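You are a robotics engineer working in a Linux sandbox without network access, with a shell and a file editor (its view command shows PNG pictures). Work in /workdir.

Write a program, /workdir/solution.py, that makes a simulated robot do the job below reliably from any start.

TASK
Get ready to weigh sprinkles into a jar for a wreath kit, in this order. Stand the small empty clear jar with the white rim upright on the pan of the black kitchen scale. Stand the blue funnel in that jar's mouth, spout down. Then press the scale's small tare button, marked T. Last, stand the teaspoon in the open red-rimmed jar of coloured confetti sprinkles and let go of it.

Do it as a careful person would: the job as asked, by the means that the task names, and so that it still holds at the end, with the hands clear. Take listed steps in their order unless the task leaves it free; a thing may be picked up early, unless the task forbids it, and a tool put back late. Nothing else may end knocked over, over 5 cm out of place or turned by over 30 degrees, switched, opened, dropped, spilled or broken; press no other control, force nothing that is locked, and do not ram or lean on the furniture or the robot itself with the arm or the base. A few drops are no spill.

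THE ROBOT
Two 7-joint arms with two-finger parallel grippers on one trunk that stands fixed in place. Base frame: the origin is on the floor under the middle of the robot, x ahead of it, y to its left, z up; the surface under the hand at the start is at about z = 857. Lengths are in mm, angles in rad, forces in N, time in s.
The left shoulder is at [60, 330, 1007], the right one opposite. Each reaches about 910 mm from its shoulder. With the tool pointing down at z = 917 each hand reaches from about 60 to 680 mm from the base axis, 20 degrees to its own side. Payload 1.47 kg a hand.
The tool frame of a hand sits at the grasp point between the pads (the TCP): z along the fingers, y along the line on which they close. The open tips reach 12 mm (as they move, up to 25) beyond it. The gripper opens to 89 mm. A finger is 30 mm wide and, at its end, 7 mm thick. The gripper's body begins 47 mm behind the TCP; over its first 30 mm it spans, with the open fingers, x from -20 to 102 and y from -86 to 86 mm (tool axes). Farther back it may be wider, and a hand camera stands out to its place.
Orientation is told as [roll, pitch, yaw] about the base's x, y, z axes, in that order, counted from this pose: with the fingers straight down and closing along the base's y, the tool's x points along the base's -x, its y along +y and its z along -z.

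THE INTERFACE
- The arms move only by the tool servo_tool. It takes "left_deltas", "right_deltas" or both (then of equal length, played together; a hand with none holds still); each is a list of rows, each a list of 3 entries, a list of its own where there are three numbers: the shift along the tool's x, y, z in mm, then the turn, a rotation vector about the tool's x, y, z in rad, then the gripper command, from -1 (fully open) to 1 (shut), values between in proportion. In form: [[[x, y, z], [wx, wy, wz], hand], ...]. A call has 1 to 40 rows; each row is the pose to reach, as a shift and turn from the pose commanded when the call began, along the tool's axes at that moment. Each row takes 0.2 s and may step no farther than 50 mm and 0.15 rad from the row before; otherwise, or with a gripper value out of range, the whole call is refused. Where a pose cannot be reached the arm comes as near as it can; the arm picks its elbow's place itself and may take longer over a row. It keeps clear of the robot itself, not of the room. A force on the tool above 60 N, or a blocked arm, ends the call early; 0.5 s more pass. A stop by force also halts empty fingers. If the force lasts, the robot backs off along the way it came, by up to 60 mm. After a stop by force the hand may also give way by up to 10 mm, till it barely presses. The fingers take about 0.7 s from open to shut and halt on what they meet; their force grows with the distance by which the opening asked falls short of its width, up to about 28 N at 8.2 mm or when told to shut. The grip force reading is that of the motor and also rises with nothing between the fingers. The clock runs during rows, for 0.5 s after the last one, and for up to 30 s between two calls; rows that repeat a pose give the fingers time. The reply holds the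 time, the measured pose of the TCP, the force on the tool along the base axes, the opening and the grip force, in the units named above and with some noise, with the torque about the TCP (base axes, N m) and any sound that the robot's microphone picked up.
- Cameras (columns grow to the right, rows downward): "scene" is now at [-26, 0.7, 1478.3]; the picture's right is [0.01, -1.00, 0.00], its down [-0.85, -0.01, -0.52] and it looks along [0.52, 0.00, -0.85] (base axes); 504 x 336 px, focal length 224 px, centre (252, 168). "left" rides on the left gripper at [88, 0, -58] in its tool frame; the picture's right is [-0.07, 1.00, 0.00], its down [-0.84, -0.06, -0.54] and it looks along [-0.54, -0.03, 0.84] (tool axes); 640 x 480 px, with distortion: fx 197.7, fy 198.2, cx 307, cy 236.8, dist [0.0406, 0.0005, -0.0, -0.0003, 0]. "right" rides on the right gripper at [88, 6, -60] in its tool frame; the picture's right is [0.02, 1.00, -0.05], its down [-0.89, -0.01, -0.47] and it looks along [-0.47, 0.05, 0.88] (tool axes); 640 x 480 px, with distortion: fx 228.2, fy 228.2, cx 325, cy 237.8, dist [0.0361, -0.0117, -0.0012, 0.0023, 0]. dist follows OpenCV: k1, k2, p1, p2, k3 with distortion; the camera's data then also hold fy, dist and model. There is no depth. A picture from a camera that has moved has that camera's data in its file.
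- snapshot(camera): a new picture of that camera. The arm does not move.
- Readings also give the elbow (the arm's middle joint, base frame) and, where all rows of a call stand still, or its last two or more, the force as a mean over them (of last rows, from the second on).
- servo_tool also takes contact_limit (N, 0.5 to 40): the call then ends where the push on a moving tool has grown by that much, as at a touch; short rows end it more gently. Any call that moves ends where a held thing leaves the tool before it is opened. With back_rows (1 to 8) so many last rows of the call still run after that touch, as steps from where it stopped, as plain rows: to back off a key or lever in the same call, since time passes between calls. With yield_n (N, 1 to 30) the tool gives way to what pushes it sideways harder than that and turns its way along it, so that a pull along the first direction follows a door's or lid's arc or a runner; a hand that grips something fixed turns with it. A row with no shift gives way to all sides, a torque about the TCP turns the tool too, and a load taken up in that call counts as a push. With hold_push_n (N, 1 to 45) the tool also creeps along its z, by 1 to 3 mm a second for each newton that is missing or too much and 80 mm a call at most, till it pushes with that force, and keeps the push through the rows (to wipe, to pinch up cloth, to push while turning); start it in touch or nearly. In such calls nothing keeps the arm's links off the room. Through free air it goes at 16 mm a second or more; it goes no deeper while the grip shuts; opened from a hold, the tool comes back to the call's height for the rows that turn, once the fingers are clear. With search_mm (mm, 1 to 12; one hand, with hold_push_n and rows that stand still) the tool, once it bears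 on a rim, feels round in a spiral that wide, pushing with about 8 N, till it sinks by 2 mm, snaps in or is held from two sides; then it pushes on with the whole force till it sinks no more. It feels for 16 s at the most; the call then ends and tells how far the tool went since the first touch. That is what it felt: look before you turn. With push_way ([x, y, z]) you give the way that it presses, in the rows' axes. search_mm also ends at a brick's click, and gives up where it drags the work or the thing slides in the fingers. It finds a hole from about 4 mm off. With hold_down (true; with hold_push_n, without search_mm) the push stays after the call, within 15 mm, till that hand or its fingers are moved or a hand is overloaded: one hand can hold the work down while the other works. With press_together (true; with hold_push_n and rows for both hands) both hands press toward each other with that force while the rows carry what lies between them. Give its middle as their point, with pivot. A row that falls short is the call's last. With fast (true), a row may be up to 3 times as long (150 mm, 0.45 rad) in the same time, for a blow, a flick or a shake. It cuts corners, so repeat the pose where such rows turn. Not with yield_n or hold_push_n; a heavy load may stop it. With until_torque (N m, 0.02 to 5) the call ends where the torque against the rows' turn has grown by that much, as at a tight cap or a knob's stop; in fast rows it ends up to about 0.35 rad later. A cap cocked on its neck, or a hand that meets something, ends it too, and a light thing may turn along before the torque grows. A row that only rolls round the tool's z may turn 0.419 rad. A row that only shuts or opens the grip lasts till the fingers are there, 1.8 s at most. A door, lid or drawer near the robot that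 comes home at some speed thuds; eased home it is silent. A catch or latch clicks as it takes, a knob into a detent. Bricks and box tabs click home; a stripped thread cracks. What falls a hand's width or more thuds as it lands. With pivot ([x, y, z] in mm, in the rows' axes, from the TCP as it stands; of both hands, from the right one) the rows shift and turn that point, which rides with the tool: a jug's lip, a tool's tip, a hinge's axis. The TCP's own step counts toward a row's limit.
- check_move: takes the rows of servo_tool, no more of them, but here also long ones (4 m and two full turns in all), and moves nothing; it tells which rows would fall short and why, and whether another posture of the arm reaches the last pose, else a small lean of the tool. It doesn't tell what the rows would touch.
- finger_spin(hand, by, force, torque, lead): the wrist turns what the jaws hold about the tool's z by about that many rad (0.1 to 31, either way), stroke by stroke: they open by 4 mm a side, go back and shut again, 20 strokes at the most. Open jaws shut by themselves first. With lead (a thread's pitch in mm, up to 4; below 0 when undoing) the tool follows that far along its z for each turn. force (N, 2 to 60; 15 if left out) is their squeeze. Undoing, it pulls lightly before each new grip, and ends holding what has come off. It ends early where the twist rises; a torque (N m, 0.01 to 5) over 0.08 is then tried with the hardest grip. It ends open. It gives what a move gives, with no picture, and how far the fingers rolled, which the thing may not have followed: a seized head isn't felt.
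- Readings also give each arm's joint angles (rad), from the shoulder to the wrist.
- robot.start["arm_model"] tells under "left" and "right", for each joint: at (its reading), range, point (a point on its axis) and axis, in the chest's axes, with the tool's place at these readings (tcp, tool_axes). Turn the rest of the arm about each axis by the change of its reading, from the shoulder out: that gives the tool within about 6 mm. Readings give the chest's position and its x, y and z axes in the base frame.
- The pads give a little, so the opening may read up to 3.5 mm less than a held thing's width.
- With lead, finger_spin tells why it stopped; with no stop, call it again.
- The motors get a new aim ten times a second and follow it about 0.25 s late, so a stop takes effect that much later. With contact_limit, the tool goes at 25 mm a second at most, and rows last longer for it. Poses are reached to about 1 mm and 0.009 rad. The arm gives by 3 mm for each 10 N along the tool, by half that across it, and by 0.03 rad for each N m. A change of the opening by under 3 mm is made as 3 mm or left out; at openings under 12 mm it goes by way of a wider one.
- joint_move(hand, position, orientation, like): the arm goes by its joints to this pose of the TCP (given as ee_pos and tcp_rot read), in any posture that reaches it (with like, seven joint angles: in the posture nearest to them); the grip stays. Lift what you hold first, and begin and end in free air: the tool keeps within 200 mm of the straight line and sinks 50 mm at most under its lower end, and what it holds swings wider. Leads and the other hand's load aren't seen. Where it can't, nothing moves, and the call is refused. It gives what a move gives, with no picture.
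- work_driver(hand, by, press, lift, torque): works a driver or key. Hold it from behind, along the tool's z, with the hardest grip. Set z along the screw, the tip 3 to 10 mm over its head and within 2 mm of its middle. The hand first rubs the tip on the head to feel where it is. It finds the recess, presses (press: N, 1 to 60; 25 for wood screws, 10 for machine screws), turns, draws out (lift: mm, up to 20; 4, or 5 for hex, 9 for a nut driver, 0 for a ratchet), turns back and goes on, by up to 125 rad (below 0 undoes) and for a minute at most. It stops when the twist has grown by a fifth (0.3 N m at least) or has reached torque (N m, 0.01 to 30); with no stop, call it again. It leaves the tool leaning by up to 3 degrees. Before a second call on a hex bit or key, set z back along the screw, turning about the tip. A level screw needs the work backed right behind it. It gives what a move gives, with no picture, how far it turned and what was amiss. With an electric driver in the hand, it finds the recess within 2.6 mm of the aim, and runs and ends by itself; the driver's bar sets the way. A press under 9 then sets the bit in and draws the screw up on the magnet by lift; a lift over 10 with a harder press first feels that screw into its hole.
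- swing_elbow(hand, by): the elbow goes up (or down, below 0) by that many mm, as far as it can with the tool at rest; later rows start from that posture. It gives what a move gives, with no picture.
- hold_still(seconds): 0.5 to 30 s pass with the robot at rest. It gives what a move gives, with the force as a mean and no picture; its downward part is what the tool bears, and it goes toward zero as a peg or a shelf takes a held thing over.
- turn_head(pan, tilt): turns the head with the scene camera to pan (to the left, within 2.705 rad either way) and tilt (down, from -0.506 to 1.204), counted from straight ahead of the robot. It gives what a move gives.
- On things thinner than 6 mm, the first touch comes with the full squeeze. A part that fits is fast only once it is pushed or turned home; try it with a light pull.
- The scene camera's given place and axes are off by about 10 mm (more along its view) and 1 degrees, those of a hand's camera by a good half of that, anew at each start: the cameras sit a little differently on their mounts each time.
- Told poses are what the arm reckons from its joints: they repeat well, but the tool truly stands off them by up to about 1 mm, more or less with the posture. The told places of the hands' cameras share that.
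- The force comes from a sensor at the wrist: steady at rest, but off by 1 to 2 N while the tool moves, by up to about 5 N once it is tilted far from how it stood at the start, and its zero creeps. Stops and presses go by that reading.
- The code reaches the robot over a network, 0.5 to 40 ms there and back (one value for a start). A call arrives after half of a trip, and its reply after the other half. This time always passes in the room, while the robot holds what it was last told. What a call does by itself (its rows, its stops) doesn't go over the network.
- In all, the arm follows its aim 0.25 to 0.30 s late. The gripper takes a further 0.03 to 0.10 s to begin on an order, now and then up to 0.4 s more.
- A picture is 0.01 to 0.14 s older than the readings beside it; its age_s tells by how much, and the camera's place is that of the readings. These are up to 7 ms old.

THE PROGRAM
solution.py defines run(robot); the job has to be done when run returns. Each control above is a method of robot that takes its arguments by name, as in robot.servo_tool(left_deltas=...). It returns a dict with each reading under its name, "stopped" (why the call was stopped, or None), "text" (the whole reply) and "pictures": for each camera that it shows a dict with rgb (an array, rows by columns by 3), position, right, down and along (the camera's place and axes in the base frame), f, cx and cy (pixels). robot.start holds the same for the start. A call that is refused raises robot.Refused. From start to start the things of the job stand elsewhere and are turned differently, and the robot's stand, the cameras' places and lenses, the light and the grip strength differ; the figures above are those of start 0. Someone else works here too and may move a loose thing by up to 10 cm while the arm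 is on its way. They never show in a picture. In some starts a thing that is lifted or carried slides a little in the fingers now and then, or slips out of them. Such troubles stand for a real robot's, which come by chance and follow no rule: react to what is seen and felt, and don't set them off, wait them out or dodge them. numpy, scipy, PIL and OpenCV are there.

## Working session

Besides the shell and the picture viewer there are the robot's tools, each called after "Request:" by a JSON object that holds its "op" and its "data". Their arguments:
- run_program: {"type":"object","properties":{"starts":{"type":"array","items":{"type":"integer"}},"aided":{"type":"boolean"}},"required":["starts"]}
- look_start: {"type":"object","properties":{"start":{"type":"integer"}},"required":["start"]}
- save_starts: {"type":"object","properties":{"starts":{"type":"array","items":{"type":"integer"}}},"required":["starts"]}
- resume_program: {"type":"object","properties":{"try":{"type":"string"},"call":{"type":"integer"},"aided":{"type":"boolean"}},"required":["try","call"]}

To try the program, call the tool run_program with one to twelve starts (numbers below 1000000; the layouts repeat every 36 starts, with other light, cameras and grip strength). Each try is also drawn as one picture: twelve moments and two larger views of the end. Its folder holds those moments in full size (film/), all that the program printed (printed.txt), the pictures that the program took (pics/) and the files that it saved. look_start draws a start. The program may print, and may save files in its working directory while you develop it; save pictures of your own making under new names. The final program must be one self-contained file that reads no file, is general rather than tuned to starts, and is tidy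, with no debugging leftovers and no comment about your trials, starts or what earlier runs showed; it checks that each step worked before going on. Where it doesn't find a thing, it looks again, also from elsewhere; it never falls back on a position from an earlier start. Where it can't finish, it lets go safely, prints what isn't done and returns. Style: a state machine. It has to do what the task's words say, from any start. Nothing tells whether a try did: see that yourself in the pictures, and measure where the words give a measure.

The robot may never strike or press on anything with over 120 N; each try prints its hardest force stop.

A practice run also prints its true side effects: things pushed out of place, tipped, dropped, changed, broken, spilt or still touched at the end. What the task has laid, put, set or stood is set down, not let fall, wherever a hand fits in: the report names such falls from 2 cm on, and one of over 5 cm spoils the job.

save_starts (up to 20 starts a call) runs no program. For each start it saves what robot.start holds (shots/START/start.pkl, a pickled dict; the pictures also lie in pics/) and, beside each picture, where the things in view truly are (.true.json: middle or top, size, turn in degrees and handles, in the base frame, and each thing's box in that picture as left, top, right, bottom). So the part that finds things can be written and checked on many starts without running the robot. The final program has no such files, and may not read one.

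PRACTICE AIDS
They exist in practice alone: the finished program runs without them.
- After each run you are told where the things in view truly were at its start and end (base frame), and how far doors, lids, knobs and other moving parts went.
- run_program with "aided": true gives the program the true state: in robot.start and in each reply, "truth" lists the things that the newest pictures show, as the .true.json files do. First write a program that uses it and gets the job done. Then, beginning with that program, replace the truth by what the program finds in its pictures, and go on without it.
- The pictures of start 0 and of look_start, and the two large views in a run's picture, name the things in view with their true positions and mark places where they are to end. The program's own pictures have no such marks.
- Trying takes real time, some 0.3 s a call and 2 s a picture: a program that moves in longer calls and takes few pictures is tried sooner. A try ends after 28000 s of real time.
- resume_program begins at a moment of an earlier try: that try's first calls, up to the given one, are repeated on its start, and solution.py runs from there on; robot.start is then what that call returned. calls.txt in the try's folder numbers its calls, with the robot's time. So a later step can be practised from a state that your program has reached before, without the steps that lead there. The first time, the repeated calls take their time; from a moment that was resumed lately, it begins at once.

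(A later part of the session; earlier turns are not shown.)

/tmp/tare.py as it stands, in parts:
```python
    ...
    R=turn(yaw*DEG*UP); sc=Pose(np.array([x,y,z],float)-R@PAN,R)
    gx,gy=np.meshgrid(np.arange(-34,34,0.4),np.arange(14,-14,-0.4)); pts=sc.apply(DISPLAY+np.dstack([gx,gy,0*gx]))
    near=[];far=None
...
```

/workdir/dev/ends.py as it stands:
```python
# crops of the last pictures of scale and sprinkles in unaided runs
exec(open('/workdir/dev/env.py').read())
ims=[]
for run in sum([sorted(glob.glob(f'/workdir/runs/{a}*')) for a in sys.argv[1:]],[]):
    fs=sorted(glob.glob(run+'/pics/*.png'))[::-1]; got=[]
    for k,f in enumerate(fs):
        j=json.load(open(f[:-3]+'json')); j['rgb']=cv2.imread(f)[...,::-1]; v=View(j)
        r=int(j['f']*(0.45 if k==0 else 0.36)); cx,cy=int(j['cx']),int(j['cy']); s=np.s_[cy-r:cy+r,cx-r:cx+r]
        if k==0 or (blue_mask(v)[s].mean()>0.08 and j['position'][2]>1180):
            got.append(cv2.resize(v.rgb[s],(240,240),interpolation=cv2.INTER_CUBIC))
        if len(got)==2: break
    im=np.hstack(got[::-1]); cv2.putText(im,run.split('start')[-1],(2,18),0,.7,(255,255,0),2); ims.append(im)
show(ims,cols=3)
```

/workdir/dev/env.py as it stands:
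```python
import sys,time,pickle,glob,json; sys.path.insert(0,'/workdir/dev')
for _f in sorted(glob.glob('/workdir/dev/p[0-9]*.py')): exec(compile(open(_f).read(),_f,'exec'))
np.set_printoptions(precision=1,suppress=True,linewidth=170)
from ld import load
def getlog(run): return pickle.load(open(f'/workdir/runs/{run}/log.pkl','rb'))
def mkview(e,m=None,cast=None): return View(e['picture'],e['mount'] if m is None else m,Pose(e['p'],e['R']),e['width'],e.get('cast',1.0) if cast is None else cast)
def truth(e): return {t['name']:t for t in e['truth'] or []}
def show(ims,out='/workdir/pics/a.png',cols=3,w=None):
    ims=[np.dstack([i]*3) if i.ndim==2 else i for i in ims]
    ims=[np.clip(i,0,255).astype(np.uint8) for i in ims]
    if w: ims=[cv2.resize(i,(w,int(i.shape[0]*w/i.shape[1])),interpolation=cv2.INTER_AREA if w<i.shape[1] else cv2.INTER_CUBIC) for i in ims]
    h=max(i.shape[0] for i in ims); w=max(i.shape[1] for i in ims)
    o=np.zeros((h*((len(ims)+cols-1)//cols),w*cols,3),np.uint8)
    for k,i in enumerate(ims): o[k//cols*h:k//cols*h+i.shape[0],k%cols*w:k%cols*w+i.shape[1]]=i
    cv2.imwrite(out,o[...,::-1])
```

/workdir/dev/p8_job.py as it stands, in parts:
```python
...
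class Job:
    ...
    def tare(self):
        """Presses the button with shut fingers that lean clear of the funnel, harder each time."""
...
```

View /workdir/pics/a.png

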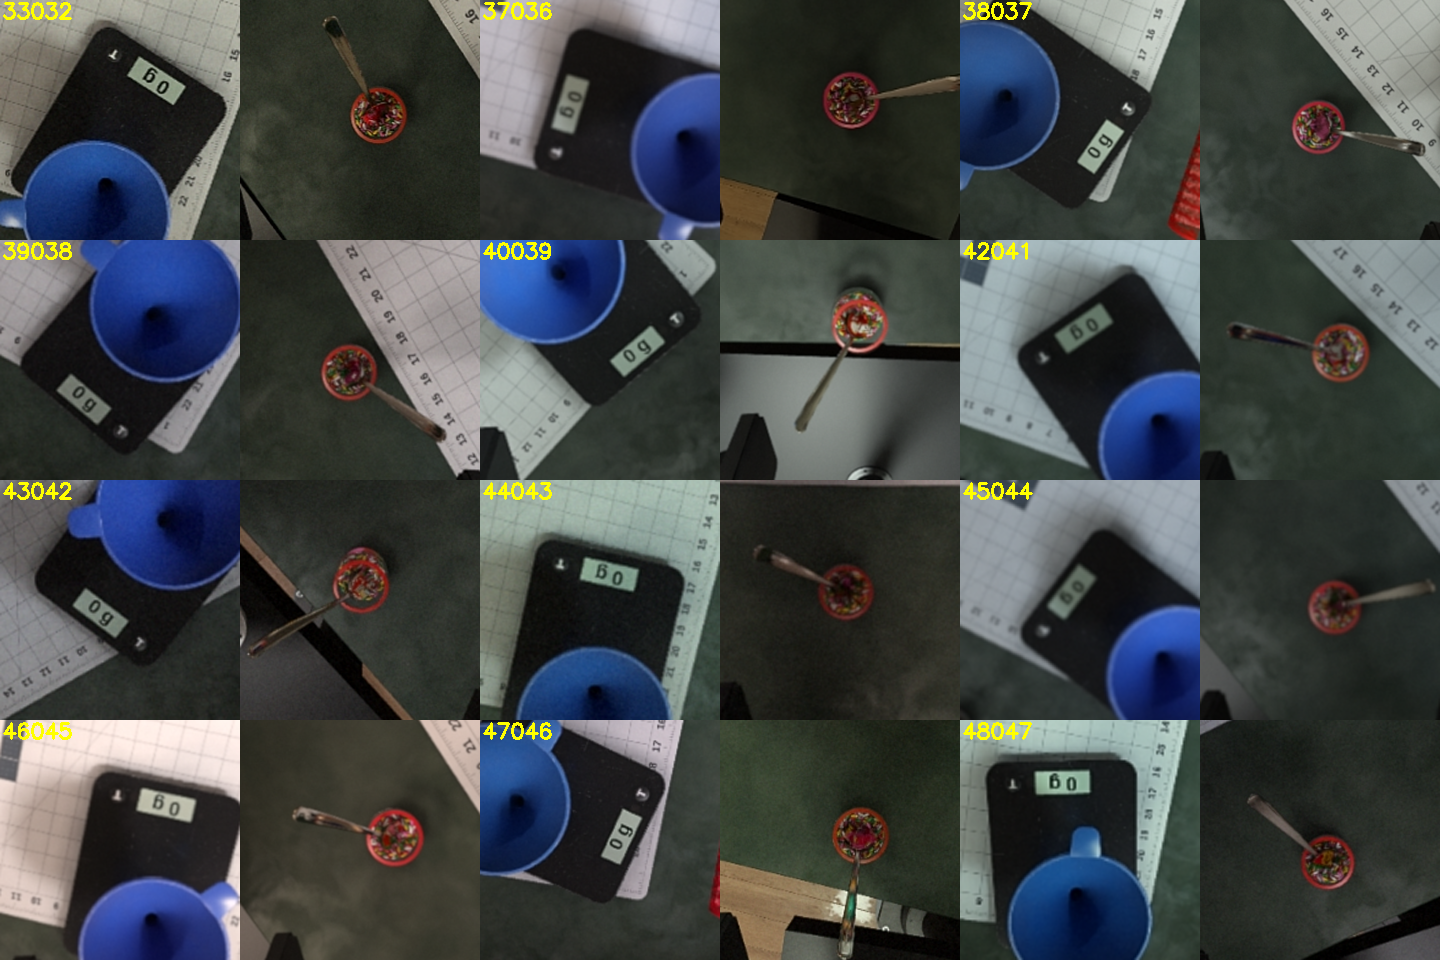

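View /workdir/pics/b.png

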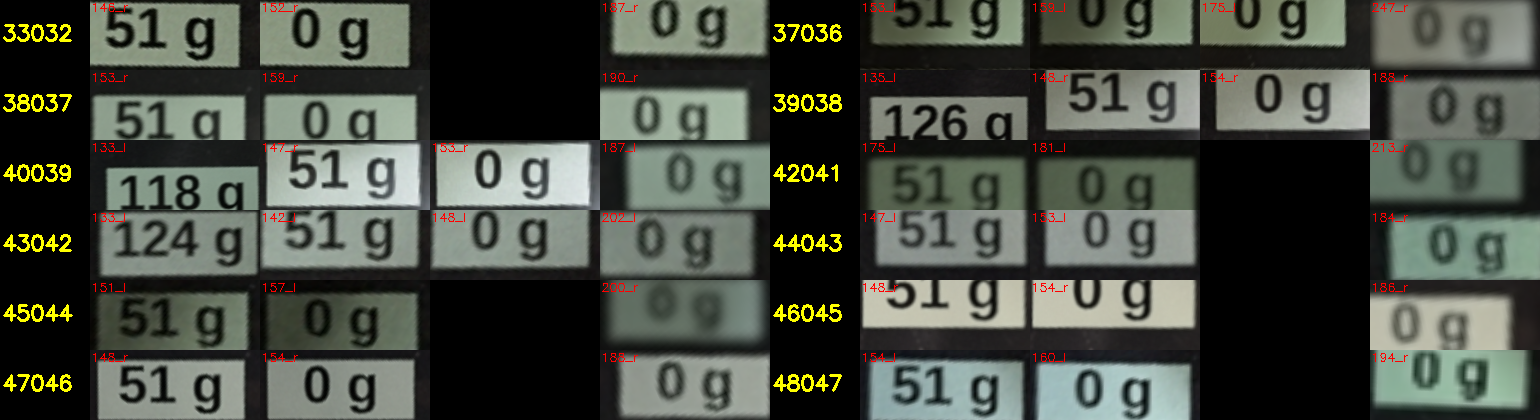

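```bash
cd /workdir && cp solution.py dev/solution_final_candidate.py && python -m pyflakes solution.py 2>&1 | head; grep -nEi "truth|open\(|pickle|imwrite|imread|\.save|debug|todo|trial|earlier run|start [0-9]|sleep" solution.py; grep -n "print(" solution.py; grep -n "#" solution.py | cut -c1-150; sed -n 1,60p solution.py
```

```text
python3.13: No module named pyflakes
1348:        print(what)
1836:                print(f"Not done: {wording}.")
18:STILL = 10.0  # a thing that is seen within so many mm of its place has not been moved
19:MAT_GREY = 140.0  # pictures are balanced so that the cutting mat has this grey
22:# Shapes of the things in their own axes, in mm.
24:JAR_RADIUS, JAR_HEIGHT, RIM_HEIGHT = 26.0, 60.0, 47.5  # both jars; origin at the foot
25:SCALE_HALF, SCALE_HEIGHT = np.array([85.0, 110.0]), 18.0  # origin in the middle of the top
29:FUNNEL_RADIUS, FUNNEL_NECK, FUNNEL_LENGTH = 57.5, 70.0, 125.0  # z from the mouth to the spout
31:SPOON_PROFILE = ((-70, -45, 20, 30, 70), (1.5, 3.0, 13.0, 11.0, 7.0))  # height along x, bowl at +x
47:# ---------------------------------------------------------------- geometry
124:# ---------------------------------------------------------------- kinematics
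129:    # Spheres (x, y, z, radius) in the tool's axes that cover wrist, gripper and camera.
268:# ---------------------------------------------------------------- the robot
290:    grasp: Pose  # the thing in the tool's axes
291:    widths: tuple  # least and greatest opening of fingers that hold it properly
293:    use: enum.Enum  # the state that goes on with it
378:# ---------------------------------------------------------------- pictures
588:# ---------------------------------------------------------------- finding flat patterns
826:# ---------------------------------------------------------------- finding the funnel
949:# ---------------------------------------------------------------- moving and looking about
978:    # Patterns to search and to refine with, height of the thing's origin, least score.
983:    BEYOND_DOUBT = 1.15  # a score so many times the least one ends a search
984:    # Upright cylinders that cover each thing: a point of it, the radius, the rise over the point.
1028:    # ---- planning
1084:    # ---- moving
1160:    # ---- looking
1274:# ---------------------------------------------------------------- the job
1294:# The steps in their order: the state that begins each, and its wording.
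1301:SPOON_GRIPS = ((36, 0), (26, 0), (16, 0), (7, 0), (0, 0), (7, 180), (18, 180))  # lean, roll
1302:JAR_SPOT = np.array([-8.0, 28.0, 0.0])  # on the pan, a little away from the button
1362:    # ---- handling
1418:    # ---- checks
1457:        if "funnel" in holding and False not in readings:  # glare on the display: go by the click
1488:    # ---- states
1639:        bend = np.arctan2(-grasp.R[0, 2], -grasp.R[2, 2])  # from the fingers' way to the mouth's
"""Sets up jar, funnel, tare and teaspoon for weighing sprinkles, as a state machine."""

import contextlib
import copy
import enum
import itertools
from dataclasses import dataclass, replace

import cv2
import numpy as np
from scipy import ndimage, optimize, spatial
from scipy.spatial.transform import Rotation

UP = np.array([0.0, 0.0, 1.0])
TOOL_DOWN = np.diag([-1.0, 1.0, -1.0])
FULL_OPENING = 89.0
DEG = np.pi / 180
STILL = 10.0  # a thing that is seen within so many mm of its place has not been moved
MAT_GREY = 140.0  # pictures are balanced so that the cutting mat has this grey
TABLE_GREEN = (40, 46, 40)

# Shapes of the things in their own axes, in mm.
MAT_THICKNESS = 2.0
JAR_RADIUS, JAR_HEIGHT, RIM_HEIGHT = 26.0, 60.0, 47.5  # both jars; origin at the foot
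SCALE_HALF, SCALE_HEIGHT = np.array([85.0, 110.0]), 18.0  # origin in the middle of the top
PAN, PAN_HALF = np.array([0.0, 18.0, 0.0]), np.array([73.0, 70.0])
DISPLAY, DISPLAY_HALF = np.array([0.0, -86.0, 0.0]), np.array([30.3, 12.3])
BUTTON = np.array([55.0, -86.0, 2.5])
FUNNEL_RADIUS, FUNNEL_NECK, FUNNEL_LENGTH = 57.5, 70.0, 125.0  # z from the mouth to the spout
FUNNEL_FLARE = 36 * DEG
SPOON_PROFILE = ((-70, -45, 20, 30, 70), (1.5, 3.0, 13.0, 11.0, 7.0))  # height along x, bowl at +x
SPOON_TIP = np.array([70.0, 0.0, 7.0])


class Setback(Exception):
    """A step did not work out; the state machine looks again and retries."""


class NoWay(Setback):
    """No way was found for a move, so the arm did not make it."""


class Missing(Setback):
    """A thing was looked for all over the table and not found."""


# ---------------------------------------------------------------- geometry

def unit(v):
    return v / np.linalg.norm(v, axis=-1, keepdims=True)


def heading(angle):
    return np.array([np.cos(angle), np.sin(angle), 0.0])


def bearing(v):
    return float(np.arctan2(v[1], v[0]))
```

Request:
{"op": "run_program", "data": {"starts": [49048,50049,51050,52051,53052,54053,55054,56055,57056,58057,59058,60059]}}

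```text
start 49048: the program ran to its end; ended at 274 s after 158 calls; force stops 0; side effects: none; picture: runs/049_start49048/film.png
truly, at the start (base frame, mm): empty kit jar middle [576.0, 3.0, 896.0], turned 144.0 degrees; kitchen scale pan top [571.0, -167.0, 884.0], turned 165.0 degrees; funnel middle [359.0, -323.0, 927.0], turned 171.0 degrees; kitchen scale tare button middle [545.0, -53.0, 886.0], slid to -0.0 (shut 0.0, open 2.0); teaspoon middle [305.0, 16.0, 872.0], turned -82.0 degrees; confetti sprinkles jar middle [231.0, 117.0, 894.0], turned 176.0 degrees; kitchen scale middle [576.0, -150.0, 875.0], turned 165.0 degrees
truly, at the end (base frame, mm): empty kit jar middle [578.0, -180.0, 914.0], turned 127.0 degrees; kitchen scale pan top [571.0, -167.0, 884.0], turned 165.0 degrees; funnel middle [582.0, -171.0, 951.0], turned 65.0 degrees; teaspoon middle [227.0, 142.0, 933.0], turned -80.0 degrees; confetti sprinkles jar middle [231.0, 117.0, 894.0], turned 176.0 degrees; left mouse button middle [597.0, 551.0, 891.0], slid to -0.0 (shut 0.0, open 1.0); right mouse button middle [592.0, 579.0, 891.0], slid to -0.0 (shut 0.0, open 1.0); computer mouse middle [622.0, 570.0, 885.0], turned -80.0 degrees; red hat mesh square middle [649.0, -397.0, 892.0], its own corners [[513.0, -368.0, 928.0], [523.0, -448.0, 943.0], [784.0, -421.0, 945.0], [773.0, -335.0, 928.0]], 54% lying open; wooden dowel middle [660.0, 620.0, 883.0], turned 159.0 degrees; mesh square middle [702.0, -568.0, 892.0], its own corners [[565.0, -549.0, 928.0], [580.0, -628.0, 943.0], [839.0, -583.0, 945.0], [822.0, -498.0, 928.0]], 54% lying open; snowflake sprinkles tub middle [530.0, 817.0, 894.0], turned -78.0 degrees
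truly, parts that move: kitchen scale tare button slides from 0 (shut) to 2 (open) mm: -0 at the start, -0 to 1.2 on the way, -0 at the end; scroll wheel turns from 0 (shut) to 360 (open) degrees: 0 at the start, 0 to 0 on the way, 0 at the end; left mouse button slides from 0 (shut) to 1 (open) mm: -0 at the start, -0 to -0 on the way, -0 at the end; right mouse button slides from 0 (shut) to 1 (open) mm: -0 at the start, -0 to -0 on the way, -0 at the end; wire clip jaw turns from 0 (shut) to 30 (open) degrees: -0 at the start, -0 to -0 on the way, -0 at the end

start 50049: the program ran to its end; ended at 341 s after 189 calls; force stops 0; side effects: none; picture: runs/049_start50049/film.png
truly, at the start (base frame, mm): empty kit jar middle [491.0, 85.0, 898.0], turned 37.0 degrees; kitchen scale pan top [530.0, -196.0, 886.0], turned -19.0 degrees; funnel middle [224.0, -272.0, 929.0], turned -68.0 degrees; kitchen scale tare button middle [549.0, -312.0, 887.0], slid to -0.0 (shut 0.0, open 2.0); teaspoon middle [324.0, -20.0, 873.0], turned -95.0 degrees; confetti sprinkles jar middle [348.0, 212.0, 896.0], turned -119.0 degrees; kitchen scale middle [524.0, -213.0, 877.0], turned -19.0 degrees
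truly, at the end (base frame, mm): empty kit jar middle [527.0, -185.0, 916.0], turned 18.0 degrees; kitchen scale pan top [530.0, -196.0, 886.0], turned -19.0 degrees; funnel middle [535.0, -190.0, 953.0], turned -31.0 degrees; kitchen scale tare button middle [549.0, -312.0, 887.0], slid to -0.0 (shut 0.0, open 2.0); teaspoon middle [344.0, 239.0, 935.0], turned -81.0 degrees; confetti sprinkles jar middle [348.0, 212.0, 896.0], turned -119.0 degrees; red hat mesh square middle [554.0, -477.0, 893.0], its own corners [[423.0, -430.0, 929.0], [423.0, -511.0, 945.0], [684.0, -520.0, 947.0], [685.0, -433.0, 930.0]], 54% lying open; mesh square middle [584.0, -654.0, 893.0], its own corners [[450.0, -617.0, 929.0], [455.0, -697.0, 945.0], [717.0, -688.0, 947.0], [712.0, -601.0, 930.0]], 54% lying open; right mouse button middle [628.0, 497.0, 892.0], slid to -0.0 (shut 0.0, open 1.0); left mouse button middle [630.0, 468.0, 892.0], slid to -0.0 (shut 0.0, open 1.0); computer mouse middle [658.0, 484.0, 887.0], turned -88.0 degrees; wire clip middle [672.0, 414.0, 874.0], turned 69.0 degrees; wire clip jaw middle [671.0, 391.0, 878.0], turned to -0.0 degrees (shut 0.0, open 30.0); kitchen scale middle [524.0, -213.0, 877.0], turned -19.0 degrees; wooden dowel middle [701.0, 529.0, 885.0], turned 151.0 degrees; wire clip jaw middle [681.0, 414.0, 874.0], turned to -0.0 degrees (shut 0.0, open 30.0)
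truly, parts that move: kitchen scale tare button slides from 0 (shut) to 2 (open) mm: -0 at the start, -0 to 1.9 on the way, -0 at the end; scroll wheel turns from 0 (shut) to 360 (open) degrees: 0 at the start, 0 to 0 on the way, 0 at the end; right mouse button slides from 0 (shut) to 1 (open) mm: -0 at the start, -0 to -0 on the way, -0 at the end; left mouse button slides from 0 (shut) to 1 (open) mm: -0 at the start, -0 to -0 on the way, -0 at the end; wire clip jaw turns from 0 (shut) to 30 (open) degrees: -0 at the start, -0 to -0 on the way, -0 at the end; wire clip jaw turns from 0 (shut) to 30 (open) degrees: -0 at the start, -0 to -0 on the way, -0 at the end; wire clip jaw turns from 0 (shut) to 30 (open) degrees: -0 at the start, -0 to -0 on the way, -0 at the end
HAND_OVER: the funnel slipped from the right hand

start 51050: the program ran to its end; ended at 332 s after 189 calls; force stops 0; side effects: none; picture: runs/049_start51050/film.png
truly, at the start (base frame, mm): empty kit jar middle [648.0, 120.0, 894.0], turned -90.0 degrees; kitchen scale pan top [598.0, -230.0, 882.0], turned -105.0 degrees; funnel middle [368.0, -318.0, 925.0], turned 123.0 degrees; kitchen scale tare button middle [483.0, -257.0, 883.0], slid to -0.0 (shut 0.0, open 2.0); teaspoon middle [341.0, 34.0, 869.0], turned -62.0 degrees; confetti sprinkles jar middle [434.0, 228.0, 892.0], turned -51.0 degrees; kitchen scale middle [581.0, -225.0, 873.0], turned -105.0 degrees
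truly, at the end (base frame, mm): empty kit jar middle [611.0, -225.0, 912.0], turned -116.0 degrees; kitchen scale pan top [599.0, -230.0, 882.0], turned -105.0 degrees; funnel middle [608.0, -217.0, 949.0], turned 101.0 degrees; kitchen scale tare button middle [485.0, -257.0, 883.0], slid to -0.0 (shut 0.0, open 2.0); teaspoon middle [422.0, 251.0, 931.0], turned -65.0 degrees; confetti sprinkles jar middle [434.0, 228.0, 892.0], turned -51.0 degrees; red hat mesh square middle [599.0, -475.0, 889.0], its own corners [[470.0, -422.0, 925.0], [466.0, -503.0, 940.0], [727.0, -524.0, 943.0], [732.0, -437.0, 926.0]], 54% lying open; mesh square middle [620.0, -654.0, 889.0], its own corners [[488.0, -610.0, 925.0], [489.0, -690.0, 940.0], [751.0, -694.0, 943.0], [750.0, -606.0, 926.0]], 54% lying open
truly, parts that move: kitchen scale tare button slides from 0 (shut) to 2 (open) mm: -0 at the start, -0 to 1.2 on the way, -0 at the end; wire clip jaw turns from 0 (shut) to 30 (open) degrees: -0 at the start, -0 to -0 on the way, -0 at the end; left mouse button slides from 0 (shut) to 1 (open) mm: -0 at the start, -0 to -0 on the way, -0 at the end; wire clip jaw turns from 0 (shut) to 30 (open) degrees: -0 at the start, -0 to -0 on the way, -0 at the end; wire clip jaw turns from 0 (shut) to 30 (open) degrees: -0 at the start, -0 to -0 on the way, -0 at the end; wire clip jaw turns from 0 (shut) to 30 (open) degrees: -0 at the start, -0 to -0 on the way, -0 at the end; right mouse button slides from 0 (shut) to 1 (open) mm: -0 at the start, -0 to -0 on the way, -0 at the end; wire clip jaw turns from 0 (shut) to 30 (open) degrees: -0 at the start, -0 to -0 on the way, -0 at the end
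PLACE_SPOON: the spoon slipped from the right hand

start 52051: the program ran to its end; ended at 295 s after 169 calls; force stops 0; side effects: none; picture: runs/049_start52051/film.png
truly, at the start (base frame, mm): empty kit jar middle [502.0, 94.0, 890.0], turned -43.0 degrees; kitchen scale pan top [555.0, -170.0, 878.0], turned -164.0 degrees; funnel middle [336.0, -225.0, 921.0], turned -72.0 degrees; kitchen scale tare button middle [473.0, -86.0, 879.0], slid to -0.0 (shut 0.0, open 2.0); teaspoon middle [365.0, -7.0, 865.0], turned -43.0 degrees; confetti sprinkles jar middle [225.0, 67.0, 888.0], turned 23.0 degrees; kitchen scale middle [550.0, -153.0, 869.0], turned -164.0 degrees
truly, at the end (base frame, mm): empty kit jar middle [567.0, -180.0, 908.0], turned -60.0 degrees; kitchen scale pan top [555.0, -170.0, 878.0], turned -164.0 degrees; funnel middle [571.0, -188.0, 945.0], turned -57.0 degrees; kitchen scale tare button middle [474.0, -86.0, 879.0], slid to -0.0 (shut 0.0, open 2.0); teaspoon middle [205.0, 84.0, 927.0], turned -40.0 degrees; confetti sprinkles jar middle [225.0, 67.0, 888.0], turned 23.0 degrees; left mouse button middle [589.0, 534.0, 884.0], slid to -0.0 (shut 0.0, open 1.0); right mouse button middle [584.0, 562.0, 884.0], slid to -0.0 (shut 0.0, open 1.0); red hat mesh square middle [610.0, -415.0, 885.0], its own corners [[476.0, -382.0, 921.0], [483.0, -462.0, 936.0], [745.0, -444.0, 939.0], [737.0, -357.0, 922.0]], 54% lying open; computer mouse middle [615.0, 552.0, 879.0], turned -82.0 degrees; mesh square middle [658.0, -588.0, 885.0], its own corners [[522.0, -564.0, 921.0], [535.0, -644.0, 936.0], [794.0, -608.0, 939.0], [780.0, -522.0, 922.0]], 54% lying open; wooden dowel middle [654.0, 601.0, 876.0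], turned 157.0 degrees; snowflake sprinkles tub middle [530.0, 802.0, 888.0], turned -80.0 degrees
truly, parts that move: kitchen scale tare button slides from 0 (shut) to 2 (open) mm: -0 at the start, -0 to 1.8 on the way, -0 at the end; scroll wheel turns from 0 (shut) to 360 (open) degrees: 0 at the start, 0 to 0 on the way, 0 at the end; left mouse button slides from 0 (shut) to 1 (open) mm: -0 at the start, -0 to -0 on the way, -0 at the end; right mouse button slides from 0 (shut) to 1 (open) mm: -0 at the start, -0 to -0 on the way, -0 at the end; wire clip jaw turns from 0 (shut) to 30 (open) degrees: -0 at the start, -0 to -0 on the way, -0 at the end; wire clip jaw turns from 0 (shut) to 30 (open) degrees: -0 at the start, -0 to -0 on the way, -0 at the end; wire clip jaw turns from 0 (shut) to 30 (open) degrees: -0 at the start, -0 to -0 on the way, -0 at the end

start 53052: the program ran to its end; ended at 292 s after 170 calls; force stops 0; side effects: none; picture: runs/049_start53052/film.png
truly, at the start (base frame, mm): empty kit jar middle [634.0, -35.0, 894.0], turned -7.0 degrees; kitchen scale pan top [544.0, -147.0, 882.0], turned 42.0 degrees; funnel middle [269.0, -207.0, 925.0], turned -157.0 degrees; kitchen scale tare button middle [655.0, -187.0, 884.0], slid to -0.0 (shut 0.0, open 2.0); teaspoon middle [340.0, 129.0, 870.0], turned 154.0 degrees; confetti sprinkles jar middle [223.0, 16.0, 892.0], turned 7.0 degrees; kitchen scale middle [556.0, -160.0, 873.0], turned 42.0 degrees
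truly, at the end (base frame, mm): empty kit jar middle [533.0, -144.0, 912.0], turned -13.0 degrees; kitchen scale pan top [544.0, -147.0, 882.0], turned 42.0 degrees; funnel middle [541.0, -138.0, 949.0], turned 32.0 degrees; teaspoon middle [243.0, 0.0, 930.0], turned 140.0 degrees; confetti sprinkles jar middle [222.0, 16.0, 892.0], turned 7.0 degrees; red hat mesh square middle [592.0, -423.0, 890.0], its own corners [[461.0, -381.0, 926.0], [462.0, -461.0, 941.0], [724.0, -461.0, 943.0], [723.0, -374.0, 926.0]], 54% lying open; left mouse button middle [637.0, 525.0, 889.0], slid to -0.0 (shut 0.0, open 1.0); right mouse button middle [635.0, 553.0, 889.0], slid to -0.0 (shut 0.0, open 1.0); mesh square middle [628.0, -599.0, 890.0], its own corners [[493.0, -566.0, 926.0], [501.0, -646.0, 941.0], [762.0, -628.0, 943.0], [754.0, -541.0, 926.0]], 54% lying open; computer mouse middle [664.0, 541.0, 883.0], turned -86.0 degrees; blue tub lid middle [598.0, 796.0, 921.0], turned -84.0 degrees
truly, parts that move: kitchen scale tare button slides from 0 (shut) to 2 (open) mm: -0 at the start, -0 to 2 on the way, -0 at the end; left mouse button slides from 0 (shut) to 1 (open) mm: -0 at the start, -0 to -0 on the way, -0 at the end; right mouse button slides from 0 (shut) to 1 (open) mm: -0 at the start, -0 to -0 on the way, -0 at the end; wire clip jaw turns from 0 (shut) to 30 (open) degrees: -0 at the start, -0 to -0 on the way, -0 at the end; scroll wheel turns from 0 (shut) to 360 (open) degrees: 0 at the start, 0 to 0 on the way, 0 at the end

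start 54053: the program ran to its end; ended at 300 s after 172 calls; force stops 0; side effects: none; picture: runs/049_start54053/film.png
truly, at the start (base frame, mm): empty kit jar middle [701.0, 10.0, 896.0], turned -84.0 degrees; kitchen scale pan top [569.0, -162.0, 884.0], turned 163.0 degrees; funnel middle [259.0, -194.0, 926.0], turned 7.0 degrees; kitchen scale tare button middle [547.0, -46.0, 885.0], slid to -0.0 (shut 0.0, open 2.0); teaspoon middle [260.0, 116.0, 871.0], turned 66.0 degrees; confetti sprinkles jar middle [427.0, 348.0, 894.0], turned -90.0 degrees; kitchen scale middle [574.0, -144.0, 875.0], turned 163.0 degrees
truly, at the end (base frame, mm): empty kit jar middle [574.0, -175.0, 914.0], turned -102.0 degrees; kitchen scale pan top [569.0, -162.0, 884.0], turned 163.0 degrees; funnel middle [567.0, -180.0, 950.0], turned -132.0 degrees; teaspoon middle [408.0, 332.0, 931.0], turned 40.0 degrees; confetti sprinkles jar middle [427.0, 348.0, 894.0], turned -90.0 degrees; red hat mesh square middle [592.0, -399.0, 891.0], its own corners [[463.0, -349.0, 927.0], [460.0, -429.0, 942.0], [722.0, -445.0, 944.0], [725.0, -358.0, 928.0]], 54% lying open; mesh square middle [617.0, -577.0, 891.0], its own corners [[485.0, -536.0, 927.0], [488.0, -616.0, 942.0], [750.0, -614.0, 944.0], [747.0, -527.0, 928.0]], 54% lying open; scroll wheel middle [687.0, 559.0, 887.0], turned to 0.0 degrees (shut 0.0, open 360.0); left mouse button middle [693.0, 544.0, 890.0], slid to -0.0 (shut 0.0, open 1.0); right mouse button middle [692.0, 573.0, 890.0], slid to -0.0 (shut 0.0, open 1.0)
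truly, parts that move: kitchen scale tare button slides from 0 (shut) to 2 (open) mm: -0 at the start, -0 to -0 on the way, -0 at the end; scroll wheel turns from 0 (shut) to 360 (open) degrees: 0 at the start, 0 to 0 on the way, 0 at the end; left mouse button slides from 0 (shut) to 1 (open) mm: -0 at the start, -0 to -0 on the way, -0 at the end; right mouse button slides from 0 (shut) to 1 (open) mm: -0 at the start, -0 to -0 on the way, -0 at the end; wire clip jaw turns from 0 (shut) to 30 (open) degrees: -0 at the start, -0 to -0 on the way, -0 at the end; wire clip jaw turns from 0 (shut) to 30 (open) degrees: -0 at the start, -0 to -0 on the way, -0 at the end

start 55054: the program ran to its end; ended at 407 s after 241 calls; force stops 0; side effects: none; picture: runs/049_start55054/film.png
truly, at the start (base frame, mm): empty kit jar middle [617.0, 21.0, 886.0], turned -38.0 degrees; kitchen scale pan top [599.0, -155.0, 874.0], turned 20.0 degrees; funnel middle [345.0, -407.0, 916.0], turned -62.0 degrees; kitchen scale tare button middle [687.0, -233.0, 875.0], slid to -0.0 (shut 0.0, open 2.0); teaspoon middle [401.0, -9.0, 861.0], turned 34.0 degrees; confetti sprinkles jar middle [361.0, 339.0, 884.0], turned -68.0 degrees; kitchen scale middle [606.0, -171.0, 865.0], turned 20.0 degrees
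truly, at the end (base frame, mm): empty kit jar middle [590.0, -150.0, 904.0], turned -55.0 degrees; kitchen scale pan top [600.0, -155.0, 874.0], turned 20.0 degrees; funnel middle [591.0, -160.0, 940.0], turned -80.0 degrees; teaspoon middle [336.0, 345.0, 922.0], turned -19.0 degrees; confetti sprinkles jar middle [361.0, 339.0, 884.0], turned -68.0 degrees; scroll wheel middle [647.0, 548.0, 877.0], turned to 0.0 degrees (shut 0.0, open 360.0); left mouse button middle [653.0, 534.0, 880.0], slid to -0.0 (shut 0.0, open 1.0); right mouse button middle [650.0, 563.0, 880.0], slid to -0.0 (shut 0.0, open 1.0); red hat mesh square middle [652.0, -415.0, 881.0], its own corners [[518.0, -378.0, 917.0], [523.0, -459.0, 932.0], [785.0, -447.0, 934.0], [779.0, -360.0, 918.0]], 54% lying open; computer mouse middle [680.0, 552.0, 874.0], turned -83.0 degrees; mesh square middle [695.0, -589.0, 881.0], its own corners [[559.0, -562.0, 917.0], [570.0, -642.0, 932.0], [830.0, -612.0, 934.0], [819.0, -525.0, 918.0]], 54% lying open
truly, parts that move: kitchen scale tare button slides from 0 (shut) to 2 (open) mm: -0 at the start, -0 to 1.9 on the way, -0 at the end; scroll wheel turns from 0 (shut) to 360 (open) degrees: 0 at the start, 0 to 0 on the way, 0 at the end; left mouse button slides from 0 (shut) to 1 (open) mm: -0 at the start, -0 to -0 on the way, -0 at the end; right mouse button slides from 0 (shut) to 1 (open) mm: -0 at the start, -0 to -0 on the way, -0 at the end; wire clip jaw turns from 0 (shut) to 30 (open) degrees: -0 at the start, -0 to -0 on the way, -0 at the end
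TAKE_JAR: the fingers shut to 0 mm, which is not the jar
PLACE_SPOON: the spoon slipped from the left hand
PLACE_SPOON: the spoon slipped from the left hand

start 56055: the program ran to its end; ended at 346 s after 193 calls; force stops 0; side effects: none; picture: runs/049_start56055/film.png
truly, at the start (base frame, mm): empty kit jar middle [645.0, 249.0, 893.0], turned 20.0 degrees; kitchen scale pan top [581.0, -96.0, 881.0], turned 33.0 degrees; funnel middle [378.0, -165.0, 923.0], turned -109.0 degrees; kitchen scale tare button middle [684.0, -154.0, 882.0], slid to -0.0 (shut 0.0, open 2.0); teaspoon middle [363.0, 230.0, 868.0], turned 76.0 degrees; confetti sprinkles jar middle [282.0, 280.0, 891.0], turned 84.0 degrees; kitchen scale middle [591.0, -112.0, 872.0], turned 33.0 degrees; red hat mesh square middle [632.0, -361.0, 888.0], its own corners [[500.0, -319.0, 924.0], [503.0, -400.0, 939.0], [765.0, -399.0, 941.0], [762.0, -312.0, 925.0]], 54% lying open; blue tub lid middle [630.0, 858.0, 919.0], turned -83.0 degrees; scroll wheel middle [665.0, 601.0, 884.0], turned to 0.0 degrees (shut 0.0, open 360.0); right mouse button middle [669.0, 615.0, 887.0], slid to -0.0 (shut 0.0, open 1.0); left mouse button middle [671.0, 587.0, 887.0], slid to -0.0 (shut 0.0, open 1.0)
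truly, at the end (base frame, mm): empty kit jar middle [571.0, -92.0, 911.0], turned -12.0 degrees; kitchen scale pan top [581.0, -96.0, 881.0], turned 33.0 degrees; funnel middle [581.0, -97.0, 947.0], turned -27.0 degrees; teaspoon middle [264.0, 297.0, 929.0], turned -51.0 degrees; confetti sprinkles jar middle [282.0, 280.0, 891.0], turned 84.0 degrees; red hat mesh square middle [632.0, -361.0, 888.0], its own corners [[500.0, -319.0, 924.0], [503.0, -400.0, 939.0], [765.0, -399.0, 941.0], [762.0, -312.0, 925.0]], 54% lying open; mesh square middle [669.0, -537.0, 888.0], its own corners [[534.0, -505.0, 924.0], [542.0, -585.0, 939.0], [803.0, -565.0, 941.0], [795.0, -478.0, 925.0]], 54% lying open; left mouse button middle [671.0, 587.0, 887.0], slid to -0.0 (shut 0.0, open 1.0)
truly, parts that move: kitchen scale tare button slides from 0 (shut) to 2 (open) mm: -0 at the start, -0 to -0 on the way, -0 at the end; scroll wheel turns from 0 (shut) to 360 (open) degrees: 0 at the start, 0 to 0 on the way, 0 at the end; right mouse button slides from 0 (shut) to 1 (open) mm: -0 at the start, -0 to -0 on the way, -0 at the end; left mouse button slides from 0 (shut) to 1 (open) mm: -0 at the start, -0 to -0 on the way, -0 at the end; wire clip jaw turns from 0 (shut) to 30 (open) degrees: -0 at the start, -0 to -0 on the way, -0 at the end; wire clip jaw turns from 0 (shut) to 30 (open) degrees: -0 at the start, -0 to -0 on the way, -0 at the end; wire clip jaw turns from 0 (shut) to 30 (open) degrees: -0 at the start, -0 to -0 on the way, -0 at the end
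PLACE_SPOON: the spoon slipped from the left hand

start 57056: the program ran to its end; ended at 321 s after 186 calls; force stops 0; side effects: none; picture: runs/049_start57056/film.png
truly, at the start (base frame, mm): empty kit jar middle [601.0, -60.0, 896.0], turned -151.0 degrees; kitchen scale pan top [515.0, -217.0, 884.0], turned 79.0 degrees; funnel middle [290.0, -462.0, 927.0], turned -78.0 degrees; kitchen scale tare button middle [627.0, -183.0, 885.0], slid to -0.0 (shut 0.0, open 2.0); teaspoon middle [361.0, 74.0, 871.0], turned -117.0 degrees; confetti sprinkles jar middle [248.0, -56.0, 894.0], turned -124.0 degrees; kitchen scale middle [532.0, -221.0, 875.0], turned 79.0 degrees; red hat mesh square middle [569.0, -480.0, 891.0], its own corners [[439.0, -432.0, 927.0], [437.0, -512.0, 942.0], [699.0, -524.0, 945.0], [701.0, -437.0, 928.0]], 54% lying open; cutting mat middle [782.0, 99.0, 865.0], turned -94.0 degrees; zip tie middle [799.0, 3.0, 894.0]; zip tie middle [799.0, -44.0, 894.0]
truly, at the end (base frame, mm): empty kit jar middle [504.0, -224.0, 914.0], turned -165.0 degrees; kitchen scale pan top [515.0, -217.0, 884.0], turned 79.0 degrees; funnel middle [512.0, -226.0, 951.0], turned -15.0 degrees; teaspoon middle [254.0, -30.0, 934.0], turned -100.0 degrees; confetti sprinkles jar middle [248.0, -56.0, 894.0], turned -124.0 degrees; red hat mesh square middle [569.0, -480.0, 891.0], its own corners [[439.0, -432.0, 927.0], [437.0, -512.0, 942.0], [699.0, -524.0, 945.0], [701.0, -437.0, 928.0]], 54% lying open; mesh square middle [596.0, -658.0, 891.0], its own corners [[463.0, -618.0, 927.0], [467.0, -699.0, 942.0], [729.0, -693.0, 945.0], [725.0, -606.0, 928.0]], 54% lying open; right mouse button middle [655.0, 493.0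, 890.0], slid to -0.0 (shut 0.0, open 1.0); left mouse button middle [656.0, 465.0, 890.0], slid to -0.0 (shut 0.0, open 1.0); blue tub lid middle [629.0, 737.0, 922.0], turned -86.0 degrees; computer mouse middle [684.0, 480.0, 884.0], turned -88.0 degrees; kitchen scale middle [532.0, -221.0, 875.0], turned 79.0 degrees
truly, parts that move: kitchen scale tare button slides from 0 (shut) to 2 (open) mm: -0 at the start, -0 to 0.3 on the way, -0 at the end; scroll wheel turns from 0 (shut) to 360 (open) degrees: 0 at the start, 0 to 0 on the way, 0 at the end; right mouse button slides from 0 (shut) to 1 (open) mm: -0 at the start, -0 to -0 on the way, -0 at the end; left mouse button slides from 0 (shut) to 1 (open) mm: -0 at the start, -0 to -0 on the way, -0 at the end; wire clip jaw turns from 0 (shut) to 30 (open) degrees: -0 at the start, -0 to -0 on the way, -0 at the end; wire clip jaw turns from 0 (shut) to 30 (open) degrees: -0 at the start, -0 to -0 on the way, -0 at the end; wire clip jaw turns from 0 (shut) to 30 (open) degrees: -0 at the start, -0 to -0 on the way, -0 at the end
HAND_OVER: the funnel slipped from the right hand

start 58057: the program ran to its end; ended at 308 s after 174 calls; force stops 0; side effects: none; picture: runs/049_start58057/film.png
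truly, at the start (base frame, mm): empty kit jar middle [700.0, 86.0, 893.0], turned 71.0 degrees; kitchen scale pan top [557.0, -161.0, 881.0], turned 79.0 degrees; funnel middle [314.0, -375.0, 924.0], turned -34.0 degrees; kitchen scale tare button middle [670.0, -128.0, 882.0], slid to -0.0 (shut 0.0, open 2.0); teaspoon middle [350.0, 32.0, 868.0], turned -16.0 degrees; confetti sprinkles jar middle [416.0, 309.0, 891.0], turned 180.0 degrees; kitchen scale middle [575.0, -165.0, 872.0], turned 79.0 degrees; red hat mesh square middle [609.0, -426.0, 888.0], its own corners [[480.0, -376.0, 924.0], [477.0, -457.0, 940.0], [739.0, -472.0, 942.0], [741.0, -385.0, 925.0]], 54% lying open
truly, at the end (base frame, mm): empty kit jar middle [547.0, -167.0, 911.0], turned 47.0 degrees; kitchen scale pan top [558.0, -161.0, 881.0], turned 79.0 degrees; funnel middle [545.0, -174.0, 948.0], turned -118.0 degrees; teaspoon middle [390.0, 320.0, 931.0], turned -21.0 degrees; confetti sprinkles jar middle [416.0, 309.0, 891.0], turned 180.0 degrees; red hat mesh square middle [609.0, -426.0, 888.0], its own corners [[480.0, -376.0, 924.0], [477.0, -457.0, 940.0], [739.0, -472.0, 942.0], [741.0, -385.0, 925.0]], 54% lying open; mesh square middle [635.0, -604.0, 888.0], its own corners [[502.0, -563.0, 924.0], [505.0, -644.0, 940.0], [767.0, -640.0, 942.0], [764.0, -553.0, 925.0]], 54% lying open; left mouse button middle [706.0, 518.0, 887.0], slid to -0.0 (shut 0.0, open 1.0); right mouse button middle [705.0, 546.0, 887.0], slid to -0.0 (shut 0.0, open 1.0)
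truly, parts that move: kitchen scale tare button slides from 0 (shut) to 2 (open) mm: -0 at the start, -0 to 1.9 on the way, -0 at the end; left mouse button slides from 0 (shut) to 1 (open) mm: -0 at the start, -0 to -0 on the way, -0 at the end; right mouse button slides from 0 (shut) to 1 (open) mm: -0 at the start, -0 to -0 on the way, -0 at the end; scroll wheel turns from 0 (shut) to 360 (open) degrees: 0 at the start, 0 to 0 on the way, 0 at the end; wire clip jaw turns from 0 (shut) to 30 (open) degrees: -0 at the start, -0 to -0 on the way, -0 at the end; wire clip jaw turns from 0 (shut) to 30 (open) degrees: -0 at the start, -0 to -0 on the way, -0 at the end; wire clip jaw turns from 0 (shut) to 30 (open) degrees: -0 at the start, -0 to -0 on the way, -0 at the end; wire clip jaw turns from 0 (shut) to 30 (open) degrees: -0 at the start, -0 to -0 on the way, -0 at the end

start 59058: the program ran to its end; ended at 327 s after 190 calls; force stops 0; side effects: none; picture: runs/049_start59058/film.png
truly, at the start (base frame, mm): empty kit jar middle [689.0, 119.0, 885.0], turned 4.0 degrees; kitchen scale pan top [622.0, -109.0, 873.0], turned 4.0 degrees; funnel middle [403.0, -407.0, 916.0], turned -49.0 degrees; kitchen scale tare button middle [683.0, -209.0, 874.0], slid to -0.0 (shut 0.0, open 2.0); teaspoon middle [325.0, 131.0, 860.0], turned -32.0 degrees; confetti sprinkles jar middle [324.0, 367.0, 883.0], turned 80.0 degrees; kitchen scale middle [623.0, -127.0, 864.0], turned 4.0 degrees; scroll wheel middle [672.0, 580.0, 877.0], turned to 0.0 degrees (shut 0.0, open 360.0); right mouse button middle [676.0, 595.0, 879.0], slid to -0.0 (shut 0.0, open 1.0); left mouse button middle [679.0, 566.0, 879.0], slid to -0.0 (shut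 0.0, open 1.0); blue tub lid middle [629.0, 836.0, 912.0], turned -81.0 degrees
truly, at the end (base frame, mm): empty kit jar middle [615.0, -102.0, 903.0], turned -16.0 degrees; kitchen scale pan top [622.0, -109.0, 873.0], turned 4.0 degrees; funnel middle [619.0, -112.0, 940.0], turned -70.0 degrees; teaspoon middle [339.0, 392.0, 923.0], turned -122.0 degrees; confetti sprinkles jar middle [324.0, 367.0, 883.0], turned 80.0 degrees; left mouse button middle [679.0, 566.0, 879.0], slid to -0.0 (shut 0.0, open 1.0); right mouse button middle [676.0, 595.0, 879.0], slid to -0.0 (shut 0.0, open 1.0); red hat mesh square middle [671.0, -382.0, 880.0], its own corners [[538.0, -345.0, 916.0], [543.0, -426.0, 932.0], [805.0, -416.0, 934.0], [799.0, -329.0, 917.0]], 54% lying open
truly, parts that move: kitchen scale tare button slides from 0 (shut) to 2 (open) mm: -0 at the start, -0 to -0 on the way, -0 at the end; scroll wheel turns from 0 (shut) to 360 (open) degrees: 0 at the start, 0 to 0 on the way, 0 at the end; right mouse button slides from 0 (shut) to 1 (open) mm: -0 at the start, -0 to -0 on the way, -0 at the end; left mouse button slides from 0 (shut) to 1 (open) mm: -0 at the start, -0 to -0 on the way, -0 at the end; wire clip jaw turns from 0 (shut) to 30 (open) degrees: -0 at the start, -0 to -0 on the way, -0 at the end; wire clip jaw turns from 0 (shut) to 30 (open) degrees: -0 at the start, -0 to -0 on the way, -0 at the end; wire clip jaw turns from 0 (shut) to 30 (open) degrees: -0 at the start, -0 to -0 on the way, -0 at the end

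start 60059: the program ran to its end; ended at 294 s after 169 calls; force stops 0; side effects: none; picture: runs/049_start60059/film.png
truly, at the start (base frame, mm): empty kit jar middle [552.0, 232.0, 884.0], turned -12.0 degrees; kitchen scale pan top [575.0, -78.0, 872.0], turned 174.0 degrees; funnel middle [336.0, -130.0, 914.0], turned -59.0 degrees; kitchen scale tare button middle [531.0, 31.0, 873.0], slid to -0.0 (shut 0.0, open 2.0); teaspoon middle [243.0, 152.0, 859.0], turned -131.0 degrees; confetti sprinkles jar middle [367.0, 412.0, 882.0], turned -97.0 degrees; kitchen scale middle [577.0, -60.0, 863.0], turned 174.0 degrees
truly, at the end (base frame, mm): empty kit jar middle [582.0, -89.0, 902.0], turned -39.0 degrees; kitchen scale pan top [575.0, -78.0, 872.0], turned 174.0 degrees; funnel middle [586.0, -98.0, 938.0], turned -56.0 degrees; teaspoon middle [372.0, 439.0, 921.0], turned -100.0 degrees; confetti sprinkles jar middle [367.0, 412.0, 882.0], turned -97.0 degrees; left mouse button middle [566.0, 636.0, 878.0], slid to -0.0 (shut 0.0, open 1.0); scroll wheel middle [558.0, 649.0, 875.0], turned to 0.0 degrees (shut 0.0, open 360.0); right mouse button middle [561.0, 664.0, 878.0], slid to -0.0 (shut 0.0, open 1.0); computer mouse middle [592.0, 656.0, 872.0], turned -78.0 degrees; wooden dowel middle [628.0, 707.0, 870.0], turned 160.0 degrees; mesh square middle [700.0, -479.0, 879.0], its own corners [[562.0, -464.0, 915.0], [580.0, -542.0, 930.0], [837.0, -491.0, 932.0], [818.0, -406.0, 916.0]], 54% lying open
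truly, parts that move: kitchen scale tare button slides from 0 (shut) to 2 (open) mm: -0 at the start, -0 to 2 on the way, -0 at the end; left mouse button slides from 0 (shut) to 1 (open) mm: -0 at the start, -0 to -0 on the way, -0 at the end; scroll wheel turns from 0 (shut) to 360 (open) degrees: 0 at the start, 0 to 0 on the way, 0 at the end; right mouse button slides from 0 (shut) to 1 (open) mm: -0 at the start, -0 to -0 on the way, -0 at the end; wire clip jaw turns from 0 (shut) to 30 (open) degrees: -0 at the start, -0 to -0 on the way, -0 at the end; wire clip jaw turns from 0 (shut) to 30 (open) degrees: -0 at the start, -0 to -0 on the way, -0 at the end; wire clip jaw turns from 0 (shut) to 30 (open) degrees: -0 at the start, -0 to -0 on the way, -0 at the end; wire clip jaw turns from 0 (shut) to 30 (open) degrees: -0 at the start, -0 to -0 on the way, -0 at the end
```

```bash
cd /workdir && python - <<'EOF'
s=open('/tmp/tare.py').read()
a=s.index("S={"); b=s.index("rows=[]")
s=s[:a]+"""S={'049_start49048':(571,-167,884,165),'049_start50049':(530,-196,886,-19),'049_start51050':(599,-230,882,-105),'049_start52051':(555,-170,878,-164),
'049_start53052':(544,-147,882,42),'049_start54053':(569,-162,884,163),'049_start55054':(600,-155,874,20),'049_start56055':(581,-96,881,33),
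'049_start57056':(515,-217,884,79),'049_start58057':(558,-161,881,79),'049_start59058':(622,-109,873,4),'049_start60059':(575,-78,872,174)}
"""+s[b:]
s=s.replace("np.arange(-34,34,0.4),np.arange(14,-14,-0.4)","np.arange(-42.5,42.5,0.5),np.arange(17.5,-17.5,-0.5)")
open('/tmp/tare2.py','w').write(s)
EOF
python /tmp/tare2.py; python dev/ends.py 049; ls runs/049_start55054/pics | grep png | tr '\n' ' '
```

```text
000_left.png 000_right.png 000_scene.png 006_right.png 011_right.png 017_right.png 023_right.png 028_right.png 031_right.png 036_left.png 041_left.png 047_left.png 053_left.png 058_left.png 061_left.png 067_left.png 080_right.png 086_right.png 090_right.png 099_right.png 105_right.png 112_right.png 124_right.png 126_left.png 139_left.png 145_left.png 148_left.png 153_left.png 157_left.png 166_right.png 172_right.png 181_left.png 198_right.png 203_left.png 208_left.png 215_left.png 231_right.png 237_left.png 240_left.png 246_left.png 256_left.png 261_left.png 270_right.png 276_left.png 
```

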